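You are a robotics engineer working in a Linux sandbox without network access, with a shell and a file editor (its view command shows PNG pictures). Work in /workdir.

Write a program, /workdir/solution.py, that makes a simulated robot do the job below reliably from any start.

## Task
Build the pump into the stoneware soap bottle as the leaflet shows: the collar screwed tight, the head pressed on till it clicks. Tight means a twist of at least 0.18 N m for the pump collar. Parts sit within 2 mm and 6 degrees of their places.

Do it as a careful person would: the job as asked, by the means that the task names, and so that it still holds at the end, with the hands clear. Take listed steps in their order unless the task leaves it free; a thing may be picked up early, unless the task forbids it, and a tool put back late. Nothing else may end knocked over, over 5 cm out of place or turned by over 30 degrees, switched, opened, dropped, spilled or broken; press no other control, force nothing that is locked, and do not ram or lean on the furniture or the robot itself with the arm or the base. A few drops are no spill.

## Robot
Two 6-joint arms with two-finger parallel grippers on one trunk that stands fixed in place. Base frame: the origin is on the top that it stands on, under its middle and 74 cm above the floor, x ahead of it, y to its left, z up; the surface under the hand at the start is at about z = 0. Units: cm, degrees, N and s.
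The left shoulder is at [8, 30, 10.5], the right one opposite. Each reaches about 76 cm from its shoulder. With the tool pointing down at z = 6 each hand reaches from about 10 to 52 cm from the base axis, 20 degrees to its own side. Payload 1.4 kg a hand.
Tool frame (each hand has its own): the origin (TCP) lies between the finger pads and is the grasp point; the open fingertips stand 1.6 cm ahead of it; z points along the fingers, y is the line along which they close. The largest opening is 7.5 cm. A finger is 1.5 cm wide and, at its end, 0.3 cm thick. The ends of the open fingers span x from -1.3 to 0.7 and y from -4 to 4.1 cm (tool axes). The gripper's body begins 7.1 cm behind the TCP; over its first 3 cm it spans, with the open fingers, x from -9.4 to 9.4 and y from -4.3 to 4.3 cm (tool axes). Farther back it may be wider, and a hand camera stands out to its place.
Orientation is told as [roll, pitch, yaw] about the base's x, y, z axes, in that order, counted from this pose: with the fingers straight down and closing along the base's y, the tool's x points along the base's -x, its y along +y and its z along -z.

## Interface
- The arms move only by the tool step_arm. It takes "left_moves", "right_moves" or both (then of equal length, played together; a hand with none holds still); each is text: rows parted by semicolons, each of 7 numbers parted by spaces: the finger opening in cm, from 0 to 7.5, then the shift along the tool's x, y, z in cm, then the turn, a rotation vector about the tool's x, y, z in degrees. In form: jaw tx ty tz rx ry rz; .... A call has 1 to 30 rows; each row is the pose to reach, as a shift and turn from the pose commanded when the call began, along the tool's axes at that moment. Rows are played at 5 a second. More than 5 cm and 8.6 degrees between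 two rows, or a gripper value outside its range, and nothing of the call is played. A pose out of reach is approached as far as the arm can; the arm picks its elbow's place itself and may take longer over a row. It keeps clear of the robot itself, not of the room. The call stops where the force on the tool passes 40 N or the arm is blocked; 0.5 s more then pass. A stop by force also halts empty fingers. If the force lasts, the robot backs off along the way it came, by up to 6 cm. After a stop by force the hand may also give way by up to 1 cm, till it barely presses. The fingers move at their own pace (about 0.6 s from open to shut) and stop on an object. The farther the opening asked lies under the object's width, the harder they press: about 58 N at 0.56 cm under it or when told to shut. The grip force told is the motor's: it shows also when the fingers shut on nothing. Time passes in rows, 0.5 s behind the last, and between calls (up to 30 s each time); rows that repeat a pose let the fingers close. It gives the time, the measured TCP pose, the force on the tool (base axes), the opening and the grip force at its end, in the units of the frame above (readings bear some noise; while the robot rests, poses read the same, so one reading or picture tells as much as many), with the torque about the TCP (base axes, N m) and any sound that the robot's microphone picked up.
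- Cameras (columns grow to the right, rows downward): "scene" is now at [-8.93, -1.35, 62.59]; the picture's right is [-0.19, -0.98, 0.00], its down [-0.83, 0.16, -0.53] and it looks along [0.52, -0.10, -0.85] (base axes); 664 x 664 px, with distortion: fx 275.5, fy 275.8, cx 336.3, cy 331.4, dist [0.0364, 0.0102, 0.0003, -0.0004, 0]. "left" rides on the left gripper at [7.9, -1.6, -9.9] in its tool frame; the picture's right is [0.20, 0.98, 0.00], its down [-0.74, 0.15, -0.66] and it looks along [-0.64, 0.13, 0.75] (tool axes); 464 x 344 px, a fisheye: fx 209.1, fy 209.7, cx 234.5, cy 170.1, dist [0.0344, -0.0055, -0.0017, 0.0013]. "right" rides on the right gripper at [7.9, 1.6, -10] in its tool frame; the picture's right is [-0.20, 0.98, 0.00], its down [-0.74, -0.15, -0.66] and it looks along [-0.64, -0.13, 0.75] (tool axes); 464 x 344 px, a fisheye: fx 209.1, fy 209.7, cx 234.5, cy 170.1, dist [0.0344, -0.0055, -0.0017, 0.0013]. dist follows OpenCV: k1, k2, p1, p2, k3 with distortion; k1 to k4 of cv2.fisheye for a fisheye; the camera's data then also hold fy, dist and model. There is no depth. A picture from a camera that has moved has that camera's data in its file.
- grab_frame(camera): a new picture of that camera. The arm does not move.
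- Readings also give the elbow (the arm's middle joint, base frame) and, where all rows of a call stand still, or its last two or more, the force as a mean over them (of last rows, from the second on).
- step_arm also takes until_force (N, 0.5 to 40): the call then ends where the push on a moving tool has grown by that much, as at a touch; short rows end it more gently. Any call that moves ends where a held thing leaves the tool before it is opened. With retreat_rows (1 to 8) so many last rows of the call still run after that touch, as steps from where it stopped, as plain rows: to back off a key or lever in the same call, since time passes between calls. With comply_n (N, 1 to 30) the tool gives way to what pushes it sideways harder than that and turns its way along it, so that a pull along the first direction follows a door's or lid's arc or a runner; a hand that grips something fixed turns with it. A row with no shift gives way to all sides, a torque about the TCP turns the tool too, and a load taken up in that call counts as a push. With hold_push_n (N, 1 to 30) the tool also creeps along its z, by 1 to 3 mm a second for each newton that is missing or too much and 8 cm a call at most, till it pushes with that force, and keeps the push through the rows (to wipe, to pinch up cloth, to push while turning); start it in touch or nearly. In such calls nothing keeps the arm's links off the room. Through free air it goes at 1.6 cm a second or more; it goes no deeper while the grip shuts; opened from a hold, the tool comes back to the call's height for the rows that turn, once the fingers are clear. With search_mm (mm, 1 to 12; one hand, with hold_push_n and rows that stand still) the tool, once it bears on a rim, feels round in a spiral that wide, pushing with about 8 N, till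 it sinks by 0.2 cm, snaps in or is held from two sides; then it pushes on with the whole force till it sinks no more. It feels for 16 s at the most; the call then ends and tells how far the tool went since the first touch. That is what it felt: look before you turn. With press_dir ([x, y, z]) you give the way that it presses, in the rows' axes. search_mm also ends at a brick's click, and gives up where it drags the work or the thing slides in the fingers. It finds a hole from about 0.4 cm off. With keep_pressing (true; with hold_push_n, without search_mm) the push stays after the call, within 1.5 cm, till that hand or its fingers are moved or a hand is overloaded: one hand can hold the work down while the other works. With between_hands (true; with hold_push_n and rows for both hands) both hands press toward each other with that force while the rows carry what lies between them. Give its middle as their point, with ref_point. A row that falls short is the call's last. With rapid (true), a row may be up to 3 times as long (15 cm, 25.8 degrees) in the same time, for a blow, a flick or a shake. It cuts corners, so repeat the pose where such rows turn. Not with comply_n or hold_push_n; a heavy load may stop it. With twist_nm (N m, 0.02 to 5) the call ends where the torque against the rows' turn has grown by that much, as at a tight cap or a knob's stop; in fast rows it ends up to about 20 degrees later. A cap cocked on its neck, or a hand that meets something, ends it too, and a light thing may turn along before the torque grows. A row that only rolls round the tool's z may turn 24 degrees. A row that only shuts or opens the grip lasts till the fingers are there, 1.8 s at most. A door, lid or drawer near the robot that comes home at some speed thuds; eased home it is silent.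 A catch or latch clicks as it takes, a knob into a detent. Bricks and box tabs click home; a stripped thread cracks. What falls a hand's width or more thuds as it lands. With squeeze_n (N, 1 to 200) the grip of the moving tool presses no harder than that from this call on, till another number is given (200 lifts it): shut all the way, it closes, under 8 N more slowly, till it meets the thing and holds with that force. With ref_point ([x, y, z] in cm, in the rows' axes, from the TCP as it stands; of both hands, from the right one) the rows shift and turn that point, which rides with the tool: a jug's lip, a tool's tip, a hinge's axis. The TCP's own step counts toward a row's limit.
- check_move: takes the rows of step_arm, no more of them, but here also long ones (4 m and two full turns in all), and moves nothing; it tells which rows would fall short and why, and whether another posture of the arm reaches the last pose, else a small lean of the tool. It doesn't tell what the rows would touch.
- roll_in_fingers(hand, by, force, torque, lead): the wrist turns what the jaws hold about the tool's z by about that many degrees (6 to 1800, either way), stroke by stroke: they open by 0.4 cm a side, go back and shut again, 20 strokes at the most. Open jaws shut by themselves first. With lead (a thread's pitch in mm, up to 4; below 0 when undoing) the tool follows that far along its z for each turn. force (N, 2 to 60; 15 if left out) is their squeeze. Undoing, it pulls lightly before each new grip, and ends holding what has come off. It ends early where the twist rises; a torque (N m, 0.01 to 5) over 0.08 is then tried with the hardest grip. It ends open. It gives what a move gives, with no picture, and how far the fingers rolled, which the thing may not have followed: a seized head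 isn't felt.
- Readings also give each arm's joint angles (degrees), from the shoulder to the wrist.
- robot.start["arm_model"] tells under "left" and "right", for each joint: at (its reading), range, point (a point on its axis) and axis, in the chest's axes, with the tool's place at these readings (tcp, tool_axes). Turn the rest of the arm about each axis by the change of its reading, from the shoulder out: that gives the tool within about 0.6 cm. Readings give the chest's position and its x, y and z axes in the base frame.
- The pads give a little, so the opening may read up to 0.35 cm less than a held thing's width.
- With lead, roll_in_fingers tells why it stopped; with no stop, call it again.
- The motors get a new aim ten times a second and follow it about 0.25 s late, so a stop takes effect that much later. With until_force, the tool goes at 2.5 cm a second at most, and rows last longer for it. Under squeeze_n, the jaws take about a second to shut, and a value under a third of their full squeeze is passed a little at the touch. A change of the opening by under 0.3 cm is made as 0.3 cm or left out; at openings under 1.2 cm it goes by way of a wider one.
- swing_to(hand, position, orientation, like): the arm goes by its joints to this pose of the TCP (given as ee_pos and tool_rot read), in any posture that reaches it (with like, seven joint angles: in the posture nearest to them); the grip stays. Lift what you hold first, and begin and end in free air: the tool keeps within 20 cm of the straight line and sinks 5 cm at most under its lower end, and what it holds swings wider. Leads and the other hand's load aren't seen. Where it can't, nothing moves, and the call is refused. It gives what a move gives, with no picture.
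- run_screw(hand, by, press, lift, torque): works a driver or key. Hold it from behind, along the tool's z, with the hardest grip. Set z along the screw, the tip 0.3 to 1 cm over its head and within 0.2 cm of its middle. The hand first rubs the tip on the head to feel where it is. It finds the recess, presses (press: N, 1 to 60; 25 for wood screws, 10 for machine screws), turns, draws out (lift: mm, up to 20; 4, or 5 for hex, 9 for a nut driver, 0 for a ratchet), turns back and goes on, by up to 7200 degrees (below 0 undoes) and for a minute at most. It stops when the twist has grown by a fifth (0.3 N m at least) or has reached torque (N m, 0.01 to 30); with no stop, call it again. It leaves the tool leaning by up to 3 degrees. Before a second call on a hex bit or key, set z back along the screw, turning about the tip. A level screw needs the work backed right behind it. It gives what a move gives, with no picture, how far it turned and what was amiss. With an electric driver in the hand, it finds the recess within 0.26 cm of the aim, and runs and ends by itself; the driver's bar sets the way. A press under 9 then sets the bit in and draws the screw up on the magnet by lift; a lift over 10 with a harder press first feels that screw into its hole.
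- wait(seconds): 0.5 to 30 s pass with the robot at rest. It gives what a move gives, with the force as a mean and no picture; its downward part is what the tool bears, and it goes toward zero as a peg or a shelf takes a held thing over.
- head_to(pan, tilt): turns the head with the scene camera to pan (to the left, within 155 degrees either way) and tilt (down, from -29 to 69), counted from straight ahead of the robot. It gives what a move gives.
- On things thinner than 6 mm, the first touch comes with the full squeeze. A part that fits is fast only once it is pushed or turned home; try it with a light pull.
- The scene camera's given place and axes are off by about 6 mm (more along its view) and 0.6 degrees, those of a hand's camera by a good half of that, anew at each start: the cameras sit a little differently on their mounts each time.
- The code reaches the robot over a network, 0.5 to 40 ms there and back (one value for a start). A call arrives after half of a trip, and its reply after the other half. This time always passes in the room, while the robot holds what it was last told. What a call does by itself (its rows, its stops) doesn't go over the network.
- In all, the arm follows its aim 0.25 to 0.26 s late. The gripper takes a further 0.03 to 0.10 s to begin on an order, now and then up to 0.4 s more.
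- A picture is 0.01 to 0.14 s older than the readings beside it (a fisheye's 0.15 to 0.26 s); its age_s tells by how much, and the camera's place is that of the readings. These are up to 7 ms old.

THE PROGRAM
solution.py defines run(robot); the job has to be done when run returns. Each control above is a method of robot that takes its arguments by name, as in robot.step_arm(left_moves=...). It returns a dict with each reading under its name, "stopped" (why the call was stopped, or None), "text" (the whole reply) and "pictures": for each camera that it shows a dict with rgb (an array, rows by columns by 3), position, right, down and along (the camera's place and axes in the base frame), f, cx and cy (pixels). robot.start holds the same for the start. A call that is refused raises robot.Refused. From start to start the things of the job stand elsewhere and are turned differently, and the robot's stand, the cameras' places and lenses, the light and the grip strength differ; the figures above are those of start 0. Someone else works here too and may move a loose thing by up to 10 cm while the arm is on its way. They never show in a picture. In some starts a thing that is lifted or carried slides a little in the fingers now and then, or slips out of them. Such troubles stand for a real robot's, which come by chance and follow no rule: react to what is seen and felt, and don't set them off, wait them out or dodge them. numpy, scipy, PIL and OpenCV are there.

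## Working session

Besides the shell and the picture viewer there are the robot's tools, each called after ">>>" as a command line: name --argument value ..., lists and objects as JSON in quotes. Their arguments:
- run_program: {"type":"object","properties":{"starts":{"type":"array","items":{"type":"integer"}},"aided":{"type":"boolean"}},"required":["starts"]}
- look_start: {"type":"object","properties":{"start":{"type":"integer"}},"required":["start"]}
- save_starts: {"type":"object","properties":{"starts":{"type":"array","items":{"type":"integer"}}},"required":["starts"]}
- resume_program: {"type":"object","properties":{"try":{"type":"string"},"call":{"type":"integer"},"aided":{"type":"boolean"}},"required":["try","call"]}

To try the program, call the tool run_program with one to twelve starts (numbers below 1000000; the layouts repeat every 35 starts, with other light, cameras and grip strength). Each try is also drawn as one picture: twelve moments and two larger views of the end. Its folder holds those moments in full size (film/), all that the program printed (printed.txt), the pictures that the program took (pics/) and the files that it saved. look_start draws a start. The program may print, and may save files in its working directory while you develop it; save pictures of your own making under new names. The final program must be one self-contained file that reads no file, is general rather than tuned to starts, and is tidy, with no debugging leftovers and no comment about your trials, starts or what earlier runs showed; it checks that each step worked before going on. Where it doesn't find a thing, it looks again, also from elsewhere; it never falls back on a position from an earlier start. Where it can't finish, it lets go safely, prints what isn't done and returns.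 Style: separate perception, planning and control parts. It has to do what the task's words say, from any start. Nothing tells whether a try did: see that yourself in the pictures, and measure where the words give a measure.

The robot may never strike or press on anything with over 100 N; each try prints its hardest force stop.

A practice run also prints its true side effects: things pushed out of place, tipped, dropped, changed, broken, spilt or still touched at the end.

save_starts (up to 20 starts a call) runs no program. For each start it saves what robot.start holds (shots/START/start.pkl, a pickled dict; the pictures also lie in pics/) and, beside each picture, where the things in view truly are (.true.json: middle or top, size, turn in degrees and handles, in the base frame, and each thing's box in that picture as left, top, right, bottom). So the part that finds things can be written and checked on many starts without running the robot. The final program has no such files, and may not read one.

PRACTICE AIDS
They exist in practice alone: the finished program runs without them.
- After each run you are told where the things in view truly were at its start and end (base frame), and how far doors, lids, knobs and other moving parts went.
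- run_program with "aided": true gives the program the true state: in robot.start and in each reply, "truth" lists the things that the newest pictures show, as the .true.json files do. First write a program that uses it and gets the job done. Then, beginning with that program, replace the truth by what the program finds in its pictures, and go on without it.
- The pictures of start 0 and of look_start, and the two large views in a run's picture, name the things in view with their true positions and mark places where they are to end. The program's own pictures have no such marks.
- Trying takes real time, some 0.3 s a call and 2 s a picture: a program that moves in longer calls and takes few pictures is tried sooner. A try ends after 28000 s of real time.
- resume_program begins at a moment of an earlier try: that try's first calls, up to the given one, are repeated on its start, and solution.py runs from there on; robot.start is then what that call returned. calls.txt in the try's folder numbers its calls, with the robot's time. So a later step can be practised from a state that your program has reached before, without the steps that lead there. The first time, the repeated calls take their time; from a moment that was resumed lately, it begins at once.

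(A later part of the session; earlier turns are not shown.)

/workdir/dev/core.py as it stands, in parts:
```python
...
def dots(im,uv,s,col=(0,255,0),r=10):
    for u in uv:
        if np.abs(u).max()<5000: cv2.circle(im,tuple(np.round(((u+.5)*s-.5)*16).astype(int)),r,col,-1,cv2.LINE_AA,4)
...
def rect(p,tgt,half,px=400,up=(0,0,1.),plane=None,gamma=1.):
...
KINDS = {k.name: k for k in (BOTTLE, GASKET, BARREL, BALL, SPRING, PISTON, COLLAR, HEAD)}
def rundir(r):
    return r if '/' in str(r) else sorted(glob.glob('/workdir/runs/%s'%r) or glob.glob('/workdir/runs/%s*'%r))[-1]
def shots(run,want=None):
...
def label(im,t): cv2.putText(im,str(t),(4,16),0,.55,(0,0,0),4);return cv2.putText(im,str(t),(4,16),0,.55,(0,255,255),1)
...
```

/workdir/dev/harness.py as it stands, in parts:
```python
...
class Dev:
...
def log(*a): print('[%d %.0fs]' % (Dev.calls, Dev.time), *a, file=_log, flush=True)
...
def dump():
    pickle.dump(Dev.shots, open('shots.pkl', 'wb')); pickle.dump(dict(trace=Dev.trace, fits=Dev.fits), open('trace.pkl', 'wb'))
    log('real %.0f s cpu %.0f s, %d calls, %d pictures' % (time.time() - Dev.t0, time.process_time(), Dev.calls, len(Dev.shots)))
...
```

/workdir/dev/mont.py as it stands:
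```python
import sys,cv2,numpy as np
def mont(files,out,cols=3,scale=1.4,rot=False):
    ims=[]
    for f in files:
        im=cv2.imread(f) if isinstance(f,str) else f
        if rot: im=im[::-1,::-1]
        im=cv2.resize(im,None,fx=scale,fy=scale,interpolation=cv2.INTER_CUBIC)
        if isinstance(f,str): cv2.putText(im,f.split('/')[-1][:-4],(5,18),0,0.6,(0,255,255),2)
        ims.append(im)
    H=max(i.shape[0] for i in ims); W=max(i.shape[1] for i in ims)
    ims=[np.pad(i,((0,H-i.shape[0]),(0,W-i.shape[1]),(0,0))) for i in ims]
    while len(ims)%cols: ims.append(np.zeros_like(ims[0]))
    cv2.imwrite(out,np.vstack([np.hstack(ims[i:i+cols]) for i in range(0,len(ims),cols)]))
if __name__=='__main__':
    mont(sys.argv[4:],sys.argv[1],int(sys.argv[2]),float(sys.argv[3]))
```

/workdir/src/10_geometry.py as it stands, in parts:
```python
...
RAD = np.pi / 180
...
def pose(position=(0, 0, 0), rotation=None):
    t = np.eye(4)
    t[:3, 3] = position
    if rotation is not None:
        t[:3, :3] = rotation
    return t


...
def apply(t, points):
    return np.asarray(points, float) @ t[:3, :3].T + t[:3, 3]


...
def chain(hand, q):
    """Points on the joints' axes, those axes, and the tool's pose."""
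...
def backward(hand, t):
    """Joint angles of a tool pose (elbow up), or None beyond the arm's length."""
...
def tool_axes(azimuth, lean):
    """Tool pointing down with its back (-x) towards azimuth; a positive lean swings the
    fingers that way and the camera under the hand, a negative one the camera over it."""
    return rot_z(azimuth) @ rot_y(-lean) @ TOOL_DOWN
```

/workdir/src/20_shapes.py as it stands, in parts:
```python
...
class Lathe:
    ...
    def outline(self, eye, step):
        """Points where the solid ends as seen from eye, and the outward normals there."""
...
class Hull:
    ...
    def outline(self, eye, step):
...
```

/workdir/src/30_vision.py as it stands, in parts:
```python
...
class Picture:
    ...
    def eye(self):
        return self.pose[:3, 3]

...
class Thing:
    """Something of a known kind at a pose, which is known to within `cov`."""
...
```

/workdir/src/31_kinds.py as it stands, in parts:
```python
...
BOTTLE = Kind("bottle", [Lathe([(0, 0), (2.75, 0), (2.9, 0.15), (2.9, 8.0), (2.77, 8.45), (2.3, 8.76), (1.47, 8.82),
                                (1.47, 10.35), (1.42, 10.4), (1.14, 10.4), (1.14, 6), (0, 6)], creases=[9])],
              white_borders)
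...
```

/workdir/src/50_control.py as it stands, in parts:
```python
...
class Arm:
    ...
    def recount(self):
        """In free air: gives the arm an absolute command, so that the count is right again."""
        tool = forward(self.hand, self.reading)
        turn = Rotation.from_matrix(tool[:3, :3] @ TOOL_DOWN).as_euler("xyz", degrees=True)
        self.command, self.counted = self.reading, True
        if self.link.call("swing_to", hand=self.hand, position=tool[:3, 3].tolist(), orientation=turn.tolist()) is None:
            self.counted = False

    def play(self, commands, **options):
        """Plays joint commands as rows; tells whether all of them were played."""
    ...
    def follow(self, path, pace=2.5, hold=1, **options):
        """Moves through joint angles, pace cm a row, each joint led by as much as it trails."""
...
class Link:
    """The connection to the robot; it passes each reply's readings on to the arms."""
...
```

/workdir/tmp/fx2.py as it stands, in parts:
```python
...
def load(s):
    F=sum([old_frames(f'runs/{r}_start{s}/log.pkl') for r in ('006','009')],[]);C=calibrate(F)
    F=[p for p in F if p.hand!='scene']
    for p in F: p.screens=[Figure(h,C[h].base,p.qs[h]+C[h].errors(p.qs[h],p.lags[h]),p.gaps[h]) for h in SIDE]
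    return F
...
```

```bash
cd /workdir; cat dev/core.py dev/shape.py; ls runs/014_start31 runs/014_start31/pics | head -30
```

```text
import glob,pickle,sys,time,os
for f in sorted(glob.glob('/workdir/src/*.py')): exec(compile(open(f).read(),f,'exec'))
np.set_printoptions(precision=2,suppress=True,linewidth=200)
sys.path.insert(0,'/workdir/dev')
from mont import mont
from scipy.spatial.transform import Rotation as _Rot
def old_frames(path):
    L=pickle.load(open(path,'rb'));out=[];T={}
    for n,kw,d in L:
        for t in d.get('truth',[]): T[t['name']]=t
        if n=='grab_frame':
            h=kw['camera'];p=Picture(d['pictures'][h]);p.hand=h;p.truth=dict(T);p.tag=d.get('tag');s=d['state']
            p.qs={a:backward(a,pose(s[a+'_ee_pos'],_Rot.from_euler('xyz',s[a+'_tool_rot'],degrees=True).as_matrix()@TOOL_DOWN)) for a in SIDE}
            p.lags={a:backward(a,pose(*d['cmd'][a]))-p.qs[a] for a in SIDE};p.gaps={a:s[a+'_finger_gap'] for a in SIDE}
            out.append(p)
    return out
def true_board(T):
    B=T['blue work board'];return Thing(BOARD,pose([*B['centre'][:2],0],rot_z(B['yaw']+90)),spread(0,0))
def dots(im,uv,s,col=(0,255,0),r=10):
    for u in uv:
        if np.abs(u).max()<5000: cv2.circle(im,tuple(np.round(((u+.5)*s-.5)*16).astype(int)),r,col,-1,cv2.LINE_AA,4)
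def big(p,s,gamma=1.): return cv2.resize((255*(p.rgb[...,::-1]/255)**gamma).astype(np.uint8),None,fx=s,fy=s,interpolation=cv2.INTER_CUBIC)
def rect(p,tgt,half,px=400,up=(0,0,1.),plane=None,gamma=1.):
    d=unit(np.array(tgt)-p.eye)
    if plane is None: r=unit(np.cross(d,up));u=np.cross(r,d)
    else: r,u=map(np.array,plane)
    s=(np.arange(px)+.5)/px*2-1
    uv=p.project(tgt+half*(s[None,:,None]*r-s[:,None,None]*u)).astype(np.float32)
    im=cv2.remap((255*(p.rgb[...,::-1]/255)**gamma).astype(np.uint8),uv[...,0],uv[...,1],cv2.INTER_CUBIC)
    n=np.cross(r,u)
    def to(X):
        v=X-p.eye;Y=p.eye+v*(((tgt-p.eye)@n)/(v@n))[:,None]-tgt
        return (np.stack([Y@r,-Y@u],1)/half+1)/2*px-.5
    return im,to
NAMES = {'bottle': 'stoneware bottle', 'gasket': 'neck gasket', 'barrel': 'pump barrel', 'ball': 'valve ball', 'spring': 'pump spring',
         'piston': 'pump piston', 'collar': 'pump collar', 'head': 'pump head'}
KINDS = {k.name: k for k in (BOTTLE, GASKET, BARREL, BALL, SPRING, PISTON, COLLAR, HEAD)}
def rundir(r):
    return r if '/' in str(r) else sorted(glob.glob('/workdir/runs/%s'%r) or glob.glob('/workdir/runs/%s*'%r))[-1]
def shots(run,want=None):
    out=[]
    for i,s in enumerate(pickle.load(open(rundir(run)+'/shots.pkl','rb'))):
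        if want and not want(i,s): continue
        d=dict(s['data'],rgb=cv2.imdecode(s['png'],1)[...,::-1]);p=Picture(d);p.raw=d;p.given=p.pose;p.pose,p.cov=s['pose'],s['cov'];p.s=s;p.camera=s['camera'];p.tag=s['tag'];p.index=i
        p.screens=[Figure(h,a['base'],a['angles'],a['gap']) for h,a in s['arms'].items()]
        if p.camera!='scene': p.tool=p.pose@inverse(s['arms'][p.camera]['mount'])
        p.board=Thing(BOARD,s['board'],spread(0,0));p.truth=s['truth'];out.append(p)
    return out
def to_world(p):
    B=p.truth['blue work board'];return p.board.pose@inverse(pose([*B['centre'][:2],0],rot_z(B['yaw']+90)))
def true_centre(p,name): return apply(to_world(p),p.truth[NAMES[name]]['centre'])
def edges_drawn(p,things,s=2,reach=2,gamma=.9):
    im=big(p,s,gamma)
    for t in things:
        X,N=t.outline(p,[o for o in things if o is not t and o.kind.opaque]);off,cl=find_edges(p,t.kind,X,N,reach);uv=p.project(X);ok=(abs(off)<.9)&(cl>.3)
        dots(im,uv[ok],s,(0,255,0),16);dots(im,uv[~ok&(cl>.3)],s,(0,0,255),16);dots(im,uv[cl<=.3],s,(0,255,255),12)
    return im
def label(im,t): cv2.putText(im,str(t),(4,16),0,.55,(0,0,0),4);return cv2.putText(im,str(t),(4,16),0,.55,(0,255,255),1)
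class FakeLink:
    def __init__(s,p):
        d={}
        for h in SIDE:
            t=forward(h,p.s['arms'][h]['reading'])
            d.update({h+'_ee_pos':t[:3,3],h+'_tool_rot':_Rot.from_matrix(t[:3,:3]@TOOL_DOWN).as_euler('xyz',degrees=True),h+'_finger_gap':7.5,h+'_contact_force':[0]*3,h+'_moment':[0]*3})
        s.arms={h:Arm(s,h,d) for h in SIDE}
def replay(P,verbose=False):
    L=FakeLink(P[0]);E=Eyes(L);E.room=Room(P[0].board);out=[];err={h:[] for h in SIDE}
    if 'bottle' in P[0].s['things']: E.room.things['bottle']=Thing(BOTTLE,P[0].s['things']['bottle'])
    for p in P:
        for h,a in L.arms.items():
            d=p.s['arms'][h];a.reading=d['reading'];a.command=d['reading']+d['lag'];a.gap=d['gap'];a.update()
        if p.camera!='scene': a=L.arms[p.camera];e,cov=a.calibration.camera(a.reading,a.lag)
        q=E.develop(p.camera,p.raw);q.s=p.s;q.tag=p.tag;q.index=p.index;q.board=p.board;q.truth=p.truth;q.raw=p.raw;out.append(q)
        if p.camera!='scene':
            if p.tag in('start','rest'):E.learn_fingers(q)
            d=difference(q.pose,e);err[p.camera].append(d)
            if verbose: print(p.index,p.camera,p.tag,d,np.sqrt(np.diag(cov)),E.room.board.points,'%.2f'%E.room.board.support)
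    return out,L,err
from core import *
def shape_fit(make,params,cases,rounds=6,reach=2.5,lock=()):
    """cases: list of (pose, cov, pictures, others)"""
    names=list(params);v=np.array([params[n] for n in names],float);v0=v.copy()
    poses=[c[0] for c in cases]
    for it in range(rounds):
        K=make(**dict(zip(names,v)));D=[(make(**dict(zip(names,v+d))),make(**dict(zip(names,v-d)))) for d in np.eye(len(v))*.05]
        H=np.eye(len(v))/.3**2;g=H@(v0-v);out=[]
        for n in lock: H[names.index(n),names.index(n)]=1e8
        for ci,(at,cov,P,others) in enumerate(cases):
            t=Thing(K,poses[ci],cov);Q=[copy.copy(p) for p in P]
            fit([t],Q,(8,5,3,2) if it==0 else (3,2),others);poses[ci]=t.pose;out.append((t,Q))
            size=6+6*len(Q);A=[];b=[];w=[]
            for j,p in enumerate(Q):
                X,N=t.outline(p,others,1.2)
                if not len(X): continue
                off,cl=find_edges(p,K,X,N,reach);sc=p.focal[0]/np.linalg.norm(X-p.eye,axis=1)
                a=np.zeros((len(X),len(v)+size));Y=X+N*.1
                for k,(k1,k2) in enumerate(D): a[:,k]=-(Thing(k1,t.pose).distance(Y)-Thing(k2,t.pose).distance(Y))/.1*sc
                a[:,len(v):len(v)+6]=edge_rates(p,X,N,t.position);a[:,len(v)+6+6*j:len(v)+12+6*j]=-edge_rates(p,X,N,p.eye)
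                A.append(a);b.append(off);w.append(cl**2/(1+(off/(reach*.5))**2)**1.5)
            A,b,w=map(np.concatenate,(A,b,w));M=(A.T*w)@A;r=(A.T*w)@b;n=len(v)
            from scipy.linalg import block_diag
            M[n:,n:]+=block_diag(np.linalg.inv(cov+1e-9*np.eye(6)),*[np.linalg.inv(p.cov) for p in P])
            S=np.linalg.solve(M[n:,n:],M[n:,:n]).T
            H+=M[:n,:n]-S@M[n:,:n];g+=r[:n]-S@r[n:]
        v=v+np.linalg.solve(H,g)
    print({n:(round(x,3),round(s,3)) for n,x,s in zip(names,v.tolist(),np.sqrt(np.diag(np.linalg.inv(H))).tolist())})
    print([round(float(t.support),2) for t,_ in out])
    return out
def drawn(p,t,half,px=400,centre=None,g=.8,others=()):
    im,to=rect(p,apply(t.pose,t.kind.middle if centre is None else centre),half,px,gamma=g)
    X,N=t.outline(p,others)
    if len(X): dots(im,to(X),1,(0,0,255),12)
    return im
runs/014_start31:
calls.txt
film
film.png
log.txt
pics
printed.txt
shots.pkl
solution.py
state_118.pkl
state_122.pkl
state_142.pkl
state_32.pkl
state_45.pkl
trace.pkl

runs/014_start31/pics:
000_left.json
000_left.png
000_right.json
000_right.png
000_scene.json
000_scene.png
006_left.json
006_left.png
008_left.json
008_left.png
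009_right.json
009_right.png
011_right.json
```

```bash
cd /workdir; cat dev/mont.py; cat >> dev/core.py <<'EOF'
def fitview(run,ks,half=3.2,px=380,at=None):
    F=pickle.load(open(rundir(run)+'/trace.pkl','rb'))['fits'];out=[]
    for k in ks:
        f=F[k];P={p.index:p for p in shots(run,lambda i,s:i in [j for j,_ in f['pictures']])}
        T=[Thing(KINDS[n],t,c) for n,t,c in f['things']]
        for j,at_ in f['pictures']:
            p=P[j];p.pose=at_;b=[t for t in T if t.kind is BOTTLE]
            c=apply(b[0].pose,[0,0,11.2]) if b else apply(T[0].pose,T[0].kind.middle)
            im,to=rect(p,c,half,px,gamma=.8)
            for t,col in zip(T,[(0,0,255),(0,255,0),(255,0,255),(255,255,0)]):
                X,N=t.outline(p,[o for o in T if o is not t and o.kind.opaque])
                if len(X):dots(im,to(X),1,col,12)
            out.append(label(im,'#%d %s %.0fcm'%(k,p.camera,np.linalg.norm(p.eye-c))))
    return out
EOF
cat > tmp/v1.py <<'EOF'
import sys;sys.path.insert(0,'/workdir/dev')
from core import *
ims=fitview('014_start31',[3,4,6])+fitview('014_start8',[13,41,46],4)
cv2.imwrite('tmp/v.png',np.vstack([np.hstack(ims[i:i+4]) for i in range(0,12,4)]))
EOF
python tmp/v1.py
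```

```text
import sys,cv2,numpy as np
def mont(files,out,cols=3,scale=1.4,rot=False):
    ims=[]
    for f in files:
        im=cv2.imread(f) if isinstance(f,str) else f
        if rot: im=im[::-1,::-1]
        im=cv2.resize(im,None,fx=scale,fy=scale,interpolation=cv2.INTER_CUBIC)
        if isinstance(f,str): cv2.putText(im,f.split('/')[-1][:-4],(5,18),0,0.6,(0,255,255),2)
        ims.append(im)
    H=max(i.shape[0] for i in ims); W=max(i.shape[1] for i in ims)
    ims=[np.pad(i,((0,H-i.shape[0]),(0,W-i.shape[1]),(0,0))) for i in ims]
    while len(ims)%cols: ims.append(np.zeros_like(ims[0]))
    cv2.imwrite(out,np.vstack([np.hstack(ims[i:i+cols]) for i in range(0,len(ims),cols)]))
if __name__=='__main__':
    mont(sys.argv[4:],sys.argv[1],int(sys.argv[2]),float(sys.argv[3]))
```

View /workdir/tmp/v.png

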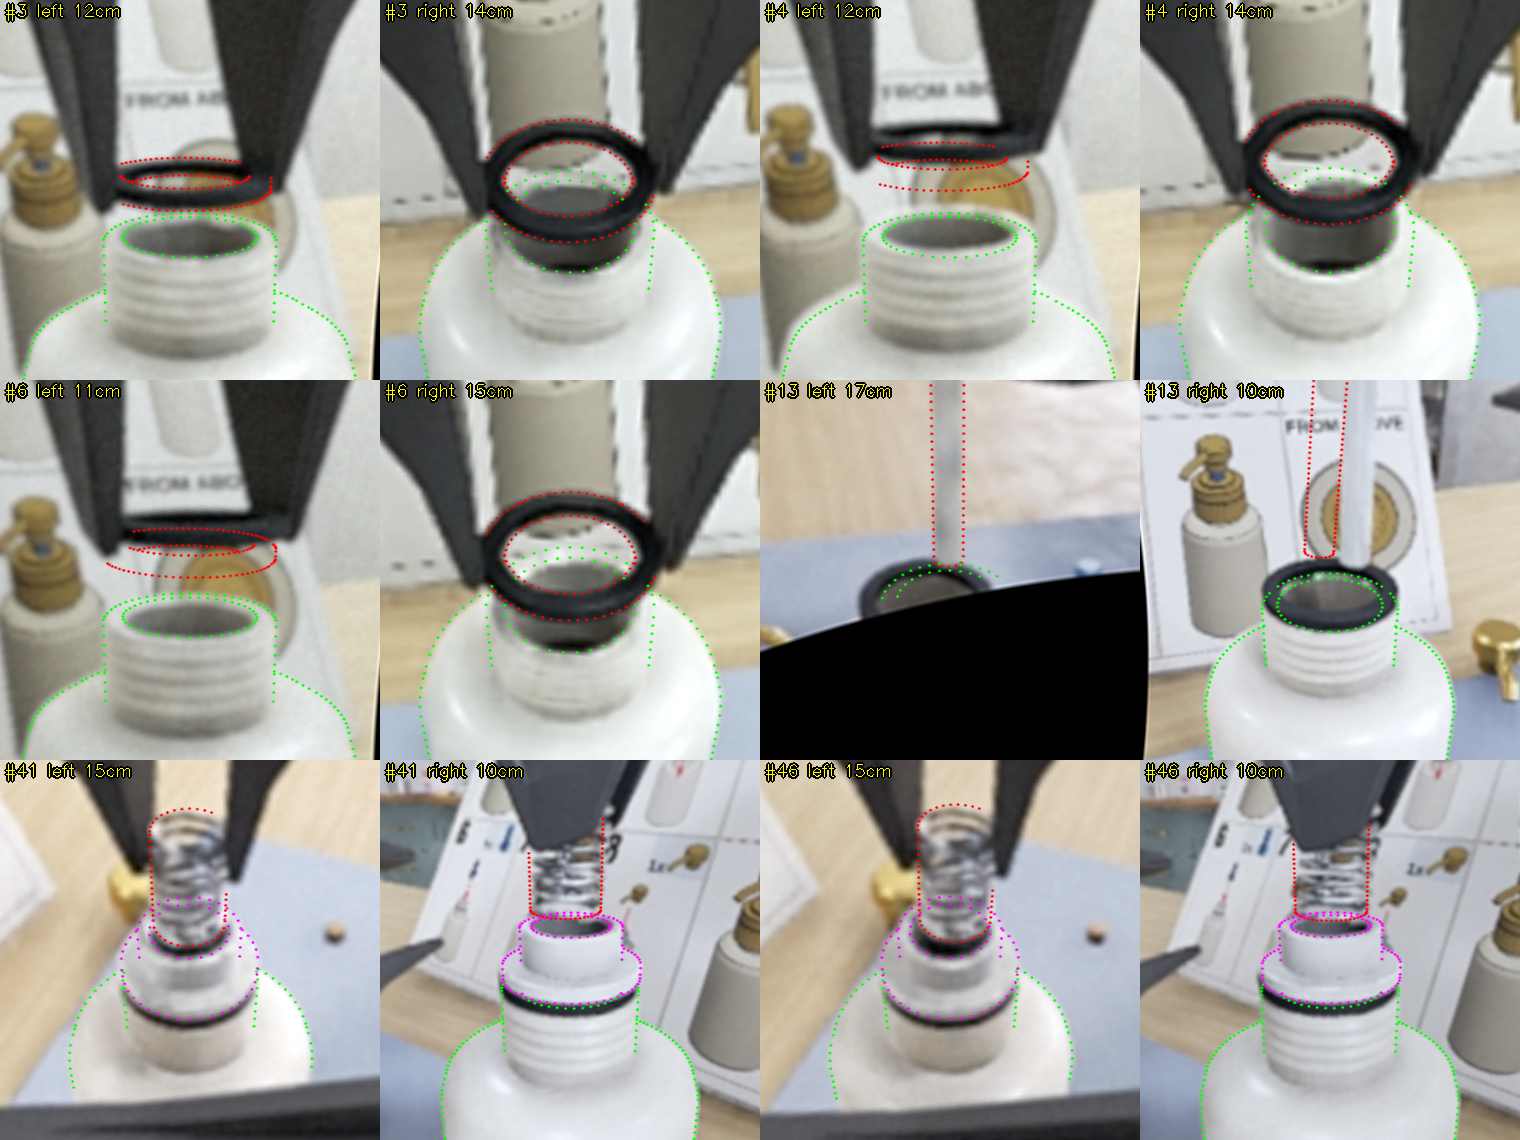

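```bash
cd /workdir; cat > tmp/n1.py <<'EOF'
import sys;sys.path.insert(0,'/workdir/dev')
from core import *
T=pickle.load(open('runs/014_start8/trace.pkl','rb'))['trace']
last=None
for c,n,a in T:
    cmd,rd,f,m,g=a['left']
    if 256<=c<=307: print(c,'dcmd',cmd-last[0],'dq',rd-last[1],'lag',cmd-rd)
    last=cmd,rd
EOF
python tmp/n1.py
```

```text
257 dcmd [-0.32  0.54  0.45 -0.26  0.51  0.19] dq [-0.05  0.22  0.14 -0.03  0.03  0.29] lag [ 0.08  1.41 -0.59  0.48 -0.27  0.6 ]
258 dcmd [ 0.    0.19  0.16 -0.07 -0.77  0.48] dq [-0.04  0.12 -0.19  0.14 -0.15  0.16] lag [ 0.12  1.48 -0.24  0.27 -0.89  0.92]
259 dcmd [ 0.    0.18 -0.    0.01  0.56 -0.62] dq [-0.07  0.05  0.14 -0.11  0.06 -0.05] lag [ 0.18  1.61 -0.38  0.38 -0.39  0.34]
260 dcmd [-0.02 -1.17 -0.    0.    0.04  0.7 ] dq [ 0.03  0.03 -0.18  0.14  0.04  0.39] lag [ 0.14  0.41 -0.2   0.25 -0.39  0.65]
261 dcmd [ 0.   -0.   -0.    0.    0.04 -1.85] dq [ 0.02 -0.03  0.05 -0.03 -0.02 -0.45] lag [ 0.12  0.43 -0.25  0.28 -0.33 -0.75]
264 dcmd [-0.01 -0.03  0.   -1.22  0.02 -0.38] dq [ 0.05  0.03 -0.08 -0.62 -0.02 -0.43] lag [ 0.06  0.38 -0.17 -0.32 -0.29 -0.7 ]
265 dcmd [ 0.   -0.   -0.    1.46 -0.67  0.39] dq [-0.09  0.01  0.04  0.3  -0.04 -0.02] lag [ 0.15  0.37 -0.21  0.84 -0.93 -0.29]
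266 dcmd [ 0.   -0.   -0.   -0.43  0.6  -0.51] dq [ 0.12 -0.    0.    0.   -0.01  0.02] lag [ 0.03  0.37 -0.21  0.4  -0.32 -0.82]
267 dcmd [ 0.   -0.   -0.    0.   -0.64 -0.42] dq [-0.05 -0.    0.04  0.01 -0.17 -0.77] lag [ 0.07  0.37 -0.25  0.4  -0.8  -0.47]
268 dcmd [ 0.   -0.   -0.    0.    0.46  1.69] dq [-0.02 -0.01 -0.01 -0.    0.09  0.25] lag [ 0.09  0.38 -0.24  0.41 -0.42  0.97]
271 dcmd [ 0.   -0.   -0.    0.    0.09  0.88] dq [0.01 0.01 0.02 0.02 0.   1.21] lag [ 0.08  0.37 -0.26  0.4  -0.33  0.63]
272 dcmd [ 0.   -0.   -0.    0.    0.   -2.61] dq [ 0.02 -0.02 -0.02 -0.01 -0.   -1.46] lag [ 0.06  0.39 -0.23  0.41 -0.33 -0.51]
273 dcmd [ 0.   -0.   -0.   -0.01  0.   -0.16] dq [ 0.   -0.01  0.04 -0.03  0.    0.  ] lag [ 0.06  0.39 -0.27  0.44 -0.33 -0.67]
274 dcmd [ 0.   -0.   -0.   -0.03  0.   -0.18] dq [ 0.04  0.06 -0.09  0.08 -0.1   0.04] lag [ 0.02  0.34 -0.18  0.33 -0.22 -0.89]
275 dcmd [ 0.   -0.   -0.    0.    0.   -0.29] dq [ 0.01 -0.06  0.1  -0.06 -0.01 -0.46] lag [ 0.02  0.4  -0.28  0.39 -0.21 -0.72]
278 dcmd [ 0.   -0.   -0.    0.    0.    2.22] dq [-0.02  0.01 -0.   -0.02  0.1   0.72] lag [ 0.03  0.39 -0.28  0.41 -0.3   0.78]
279 dcmd [ 0.   -0.   -0.   -0.    0.   -2.26] dq [-0.03  0.08 -0.16  0.13  0.03 -0.94] lag [ 0.06  0.3  -0.12  0.28 -0.33 -0.54]
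280 dcmd [ 0.   -0.   -0.    0.    0.    1.69] dq [ 0.03 -0.09  0.16 -0.12 -0.09  0.39] lag [ 0.03  0.39 -0.28  0.39 -0.23  0.76]
281 dcmd [ 0.   -0.   -0.    0.    0.    0.16] dq [0. 0. 0. 0. 0. 0.] lag [ 0.03  0.39 -0.28  0.4  -0.23  0.93]
282 dcmd [ 0.   -0.   -0.    0.    0.    0.17] dq [ 0.02  0.03 -0.02  0.02 -0.02  0.3 ] lag [ 0.02  0.36 -0.26  0.38 -0.21  0.81]
285 dcmd [ 0.   -0.   -0.   -0.    0.    0.78] dq [ 0.    0.02 -0.05  0.06  0.02  0.93] lag [ 0.01  0.34 -0.2   0.32 -0.23  0.66]
286 dcmd [ 0.   -0.   -0.    0.   -0.   -2.77] dq [-0.05  0.   -0.    0.02  0.06 -1.51] lag [ 0.06  0.34 -0.2   0.31 -0.29 -0.6 ]
287 dcmd [ 0.   -0.   -0.    0.    0.    1.79] dq [ 0.03 -0.09  0.15 -0.13 -0.06  0.3 ] lag [ 0.02  0.42 -0.35  0.45 -0.23  0.89]
288 dcmd [ 0.   -0.   -0.   -0.04  0.    0.1 ] dq [0. 0. 0. 0. 0. 0.] lag [ 0.02  0.42 -0.35  0.41 -0.22  0.99]
289 dcmd [ 0.  -0.  -0.   0.   0.   0.1] dq [-0.05  0.   -0.01 -0.01  0.06  0.32] lag [ 0.08  0.42 -0.35  0.41 -0.29  0.78]
292 dcmd [ 0.   -0.   -0.    0.    0.    0.64] dq [ 0.03  0.02  0.06 -0.06 -0.    0.49] lag [ 0.04  0.4  -0.41  0.48 -0.28  0.92]
293 dcmd [ 0.   -0.   -0.   -0.07  0.   -2.62] dq [-0.02  0.07 -0.11  0.14 -0.07 -0.93] lag [ 0.07  0.34 -0.3   0.27 -0.22 -0.77]
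294 dcmd [ 0. -0. -0.  0.  0.  2.] dq [ 0.04 -0.12  0.17 -0.14 -0.01  0.39] lag [ 0.03  0.45 -0.47  0.41 -0.21  0.83]
295 dcmd [ 0.   -0.01  0.05 -0.01 -0.7   0.59] dq [ 0.01  0.04 -0.08  0.03 -0.42  0.66] lag [ 0.02  0.4  -0.34  0.37 -0.49  0.76]
296 dcmd [ 0.   -0.   -0.    0.    0.15  0.1 ] dq [ 0.02 -0.01  0.05 -0.   -0.05  0.4 ] lag [-0.    0.41 -0.39  0.38 -0.29  0.47]
299 dcmd [ 0.   -0.   -0.    0.    1.52 -0.14] dq [ 0.01  0.13 -0.25  0.15  0.44  0.01] lag [-0.01  0.28 -0.14  0.23  0.79  0.32]
300 dcmd [ 0.   -0.   -0.    0.   -0.57 -1.53] dq [-0.04 -0.09  0.21 -0.11 -0.06 -0.31] lag [ 0.03  0.37 -0.35  0.34  0.29 -0.89]
303 dcmd [ 0.   -0.01  0.03  0.    0.    1.8 ] dq [-0.05  0.02 -0.08  0.03  0.07  0.04] lag [ 0.08  0.34 -0.24  0.32  0.21  0.87]
304 dcmd [ 0.   -0.   -0.    0.    0.   -2.05] dq [ 0.07 -0.01  0.04 -0.01 -0.07 -0.3 ] lag [ 0.01  0.35 -0.28  0.34  0.28 -0.88]
305 dcmd [ 0.   -0.   -0.    0.   -1.29  0.58] dq [-0.   -0.11  0.12 -0.12 -0.28 -0.2 ] lag [ 0.01  0.46 -0.4   0.46 -0.72 -0.1 ]
306 dcmd [ 0.    0.43 -0.   -0.05  0.39 -0.  ] dq [-0.01  0.12 -0.12  0.13 -0.05  0.01] lag [ 0.02  0.77 -0.29  0.28 -0.29 -0.12]
307 dcmd [ 0.   -0.33 -0.    0.    0.    1.18] dq [-0.01 -0.09  0.1  -0.09 -0.02  0.44] lag [ 0.03  0.53 -0.39  0.38 -0.26  0.63]
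```

```bash
cd /workdir; cat dev/build.sh; cat > dev/e7.py <<'EOF'
def run(robot):
  try:
    link = Link(robot); arm = link.arms['left']; out = []
    rng = np.random.default_rng(1)
    q0 = backward('left', pose([33, 2, 20], tool_axes(-50, 35)))
    log(q0)
    arm.recount(); arm.follow([q0], pace=3.5, hold=2)
    base = arm.command - arm.lag
    F = arm.FRICTION
    for mode in ('runup1', 'runup2', 'dither'):
        for j in (0, 1, 3, 4):
            for k in range(9):
                d = rng.uniform(-.3, .3); e = np.eye(6)[j]; g = base + e * d
                if mode == 'runup1': rows = [g - e * (F[j] + .7)] * 2 + [g + e * F[j]] * 2
                if mode == 'runup2': rows = [g - e * (F[j] + 1.5)] * 2 + [g + e * F[j]] * 2
                if mode == 'dither': rows = [g + e * (-1) ** i * a * F[j] for i, a in enumerate(np.linspace(3.6, .8, 14))] + [g]
                arm.play(rows)
                out.append((mode, j, d, arm.reading, Dev.reply['left_ee_pos'], Dev.reply['left_joint angles'], Dev.reply['left_tool_rot']))
            arm.play([base])
    pickle.dump((base, out), open('out.pkl', 'wb'))
  except Exception: log(traceback.format_exc()); print('failed')
EOF
sh dev/build.sh dev/harness.py dev/e7.py
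```

```text
#!/bin/sh
cd /workdir && cat src/*.py "$@" > solution.py && python3 -m py_compile solution.py
```

>>> run_program --starts '[12,33]'

```text
start 12: the program ran to its end; ended at 235 s after 122 calls; force stops 0; side effects: none; picture: runs/015_start12/film.png
truly, at the start (base frame, cm): stoneware bottle middle [29.0, -8.0, 6.4], turned -90.0 degrees; neck gasket middle [22.5, -0.5, 2.3], turned -90.0 degrees; pump barrel middle [43.6, -6.3, 1.5], turned -149.0 degrees; valve ball middle [22.0, -16.0, 2.9], turned -90.0 degrees; pump spring middle [14.8, -2.7, 2.3], turned -52.0 degrees; pump piston middle [34.5, -15.5, 3.0], turned -90.0 degrees; pump collar middle [16.7, 5.0, 2.7], turned -92.0 degrees; pump head middle [25.5, 6.9, 2.3], turned 76.0 degrees; salts carton middle [49.5, 50.5, 1.0], turned -175.0 degrees; soap pump leaflet middle [57.6, -9.4, 13.3], turned -93.0 degrees; blue work board middle [28.0, -8.0, 2.4], turned -90.0 degrees; nail brush middle [61.0, 50.5, 1.1], turned 170.0 degrees; lavender soap middle [49.0, 58.5, 1.1], turned 175.0 degrees; gift box leaflet middle [30.1, 65.0, 13.3], turned 90.0 degrees; balm tin middle [60.5, 58.5, 1.0], turned 90.0 degrees; upper deck middle [13.5, 60.0, 1.0], turned -90.0 degrees
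truly, at the end (base frame, cm): stoneware bottle middle [29.0, -8.0, 6.4], turned -90.0 degrees; neck gasket middle [22.5, -0.5, 2.3], turned -90.0 degrees; pump barrel middle [43.6, -6.3, 1.5], turned -149.0 degrees; valve ball middle [22.0, -16.0, 2.9], turned -90.0 degrees; pump spring middle [14.8, -2.7, 2.3], turned -52.0 degrees; pump piston middle [34.5, -15.5, 3.0], turned -90.0 degrees; pump collar middle [16.7, 5.0, 2.7], turned -92.0 degrees; pump head middle [25.5, 6.9, 2.3], turned 76.0 degrees; blue work board middle [28.0, -8.0, 2.4], turned -90.0 degrees; soap pump leaflet middle [57.6, -9.4, 13.3], turned -93.0 degrees

start 33: the program ran to its end; ended at 236 s after 122 calls; force stops 0; side effects: none; picture: runs/015_start33/film.png
truly, at the start (base frame, cm): stoneware bottle middle [35.4, 2.7, 6.4], turned -164.0 degrees; neck gasket middle [21.7, 9.5, 2.3], turned -92.0 degrees; pump barrel middle [25.5, 19.2, 2.3], turned 154.0 degrees; valve ball middle [20.8, -6.0, 2.9], turned -92.0 degrees; pump spring middle [15.6, 8.7, 2.3], turned 43.0 degrees; pump piston middle [31.8, 10.4, 3.0], turned -96.0 degrees; pump collar middle [37.8, -18.3, 2.7], turned -38.0 degrees; pump head middle [18.8, -22.9, 0.8], turned -14.0 degrees; blue work board middle [27.0, 1.9, 2.4], turned -92.0 degrees; soap pump leaflet middle [58.1, 1.4, 13.3], turned -91.0 degrees; salts carton middle [49.5, 60.5, 1.0], turned -175.0 degrees; nail brush middle [61.0, 60.5, 1.1], turned 170.0 degrees; lavender soap middle [49.0, 68.5, 1.1], turned 175.0 degrees
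truly, at the end (base frame, cm): stoneware bottle middle [35.4, 2.7, 6.4], turned -164.0 degrees; neck gasket middle [21.7, 9.5, 2.3], turned -92.0 degrees; pump barrel middle [25.5, 19.2, 2.3], turned 154.0 degrees; valve ball middle [20.8, -6.0, 2.9], turned -92.0 degrees; pump spring middle [15.6, 8.7, 2.3], turned 43.0 degrees; pump piston middle [31.8, 10.4, 3.0], turned -96.0 degrees; pump collar middle [37.8, -18.3, 2.7], turned -38.0 degrees; pump head middle [18.8, -22.9, 0.8], turned -14.0 degrees; blue work board middle [27.0, 1.9, 2.4], turned -92.0 degrees; soap pump leaflet middle [58.1, 1.4, 13.3], turned -91.0 degrees
```

```bash
cd /workdir; cat > tmp/n2.py <<'EOF'
import sys;sys.path.insert(0,'/workdir/dev')
from core import *
for r in sys.argv[1:]:
    base,out=pickle.load(open(rundir(r)+'/out.pkl','rb'));print(base)
    for mode in dict.fromkeys(o[0] for o in out):
        for j in range(6):
            O=[o for o in out if o[0]==mode and o[1]==j]
            if not O: continue
            pts,ax,t=chain('left',base);v=np.cross(ax[j],t[:3,3]-pts[j])*RAD
            X=np.array([o[4] for o in O]);X=X-X.mean(0);d=np.array([o[2] for o in O]);a=X@v/(v@v);res=a-(d-d.mean())
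            ja=np.array([o[5] for o in O])[:,[0,1,3,4,5,6][j]] 
            print(mode,j,'res deg',res,'sd %.3f = %.2f mm'%(res.std(),res.std()*10*np.linalg.norm(v)),'other mm %.2f'%(10*np.sqrt(((X-a[:,None]*v)**2).sum(1).mean())),'ja sd %.3f'%min((ja-d).std(),(ja+d).std()), 'mean %.2f'%np.mean([o[3][j]-base[j]-o[2] for o in O]))
print(np.array([o[5] for o in out[:9]]),np.array([o[3] for o in out[:9]]),np.array([o[6] for o in out[:9]]))
EOF
python tmp/n2.py 015_start12 015_start33
```

```text
[-45.66   3.92  -2.73  53.54  -3.25   4.44]
runup1 0 res deg [ 0.04  0.04 -0.03 -0.04  0.09 -0.01  0.02 -0.08 -0.01] sd 0.047 = 0.32 mm other mm 0.20 ja sd 0.053 mean -0.00
runup1 1 res deg [ 0.27 -0.16 -0.05  0.11 -0.18 -0.   -0.19  0.    0.2 ] sd 0.158 = 1.05 mm other mm 0.39 ja sd 0.163 mean -0.09
runup1 3 res deg [-0.07 -0.1  -0.03  0.07  0.02 -0.01  0.05  0.01  0.06] sd 0.056 = 0.24 mm other mm 0.32 ja sd 0.087 mean -0.02
runup1 4 res deg [ 0.13  0.02  0.14  0.17 -0.05 -0.06 -0.18  0.04 -0.21] sd 0.130 = 0.38 mm other mm 0.16 ja sd 0.124 mean -0.16
runup2 0 res deg [ 0.08 -0.15 -0.03 -0.17 -0.09  0.09  0.09  0.16  0.  ] sd 0.109 = 0.74 mm other mm 0.26 ja sd 0.092 mean 0.06
runup2 1 res deg [ 0.02  0.09  0.    0.35 -0.35  0.1   0.02 -0.17 -0.05] sd 0.180 = 1.20 mm other mm 0.34 ja sd 0.187 mean -0.16
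runup2 3 res deg [ 0.23  0.08 -0.23  0.44  0.06 -0.07 -0.11 -0.23 -0.17] sd 0.215 = 0.91 mm other mm 0.44 ja sd 0.238 mean -0.36
runup2 4 res deg [ 0.04 -0.07  0.14  0.23  0.14 -0.03  0.07 -0.25 -0.25] sd 0.160 = 0.46 mm other mm 0.15 ja sd 0.144 mean -0.08
dither 0 res deg [-0.02 -0.   -0.06  0.11  0.05  0.06 -0.04 -0.07 -0.02] sd 0.056 = 0.38 mm other mm 0.16 ja sd 0.054 mean 0.06
dither 1 res deg [ 0.12 -0.11 -0.08 -0.24  0.18 -0.18  0.27  0.08 -0.03] sd 0.160 = 1.06 mm other mm 0.45 ja sd 0.175 mean 0.28
dither 3 res deg [-0.01  0.32  0.11  0.02 -0.01 -0.21 -0.02  0.03 -0.21] sd 0.151 = 0.64 mm other mm 0.33 ja sd 0.149 mean 0.39
dither 4 res deg [ 0.04 -0.11 -0.05  0.01  0.12 -0.01 -0.05 -0.12  0.16] sd 0.090 = 0.26 mm other mm 0.11 ja sd 0.064 mean 0.10
[-45.52   4.41  -2.98  53.18  -3.09   4.06]
runup1 0 res deg [-0.03  0.04 -0.07  0.   -0.01  0.13 -0.1   0.01  0.02] sd 0.062 = 0.43 mm other mm 0.19 ja sd 0.076 mean -0.01
runup1 1 res deg [-0.01  0.    0.07 -0.07  0.07 -0.02 -0.09  0.1  -0.06] sd 0.064 = 0.43 mm other mm 0.37 ja sd 0.085 mean -0.04
runup1 3 res deg [ 0.3  -0.08 -0.04 -0.22  0.17  0.07 -0.15 -0.15  0.1 ] sd 0.162 = 0.69 mm other mm 0.38 ja sd 0.185 mean 0.15
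runup1 4 res deg [ 0.02 -0.09 -0.01  0.09  0.06  0.    0.06 -0.06 -0.07] sd 0.061 = 0.18 mm other mm 0.16 ja sd 0.092 mean 0.01
runup2 0 res deg [ 0.02  0.17 -0.14 -0.07  0.07  0.04 -0.17 -0.05  0.12] sd 0.109 = 0.74 mm other mm 0.16 ja sd 0.112 mean 0.21
runup2 1 res deg [-0.03  0.2   0.05  0.18 -0.04 -0.19 -0.01 -0.12 -0.05] sd 0.119 = 0.80 mm other mm 0.27 ja sd 0.120 mean -0.04
runup2 3 res deg [-0.01 -0.19  0.27  0.28  0.45 -0.22 -0.42  0.1  -0.26] sd 0.278 = 1.18 mm other mm 0.22 ja sd 0.305 mean -0.04
runup2 4 res deg [-0.03 -0.15 -0.11  0.07  0.18  0.13 -0.08 -0.01  0.01] sd 0.106 = 0.31 mm other mm 0.17 ja sd 0.162 mean -0.04
dither 0 res deg [-0.02  0.12  0.01  0.04 -0.08 -0.   -0.02 -0.01 -0.04] sd 0.053 = 0.36 mm other mm 0.15 ja sd 0.045 mean 0.09
dither 1 res deg [-0.01  0.01  0.2  -0.15  0.16 -0.25  0.07 -0.06  0.03] sd 0.133 = 0.89 mm other mm 0.34 ja sd 0.130 mean 0.31
dither 3 res deg [ 0.05  0.12 -0.12  0.14 -0.06 -0.25 -0.06 -0.03  0.21] sd 0.136 = 0.58 mm other mm 0.30 ja sd 0.151 mean 0.17
dither 4 res deg [-0.25  0.14 -0.07  0.01 -0.02  0.02  0.    0.05  0.14] sd 0.110 = 0.32 mm other mm 0.30 ja sd 0.052 mean 0.01
[[45.6  4.4  0.  87.2 53.1 87.  -4. ]
 [45.2  4.5  0.  87.2 53.1 87.  -4.1]
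 [45.8  4.4  0.  87.2 53.1 87.1 -4. ]
 [45.3  4.5  0.  87.1 53.1 87.  -4.1]
 [45.6  4.4  0.  87.1 53.1 87.  -4. ]
 [45.4  4.4  0.  87.1 53.1 87.  -4.1]
 [45.4  4.4  0.  87.1 53.1 87.1 -4. ]
 [45.6  4.4  0.  87.1 53.1 87.  -4.1]
 [45.5  4.4  0.  87.1 53.1 87.  -4. ]] [[-45.56   4.5   -2.9   53.11  -2.96   4.03]
 [-45.23   4.46  -2.86  53.11  -2.98   4.06]
 [-45.82   4.47  -2.89  53.14  -2.98   4.07]
 [-45.28   4.5   -2.95  53.16  -2.95   4.02]
 [-45.66   4.39  -2.82  53.03  -2.96   4.02]
 [-45.46   4.45  -2.88  53.04  -2.97   4.03]
 [-45.44   4.46  -2.89  53.04  -2.98   4.04]
 [-45.57   4.45  -2.88  53.04  -3.02   4.1 ]
 [-45.47   4.44  -2.89  53.06  -3.02   4.1 ]] [[ -0.1 -35.4 -50.5]
 [ -0.1 -35.4 -50.2]
 [ -0.1 -35.4 -50.8]
 [ -0.1 -35.4 -50.2]
 [ -0.1 -35.5 -50.6]
 [ -0.1 -35.5 -50.4]
 [ -0.1 -35.5 -50.4]
 [ -0.1 -35.5 -50.6]
 [ -0.1 -35.5 -50.5]]
```

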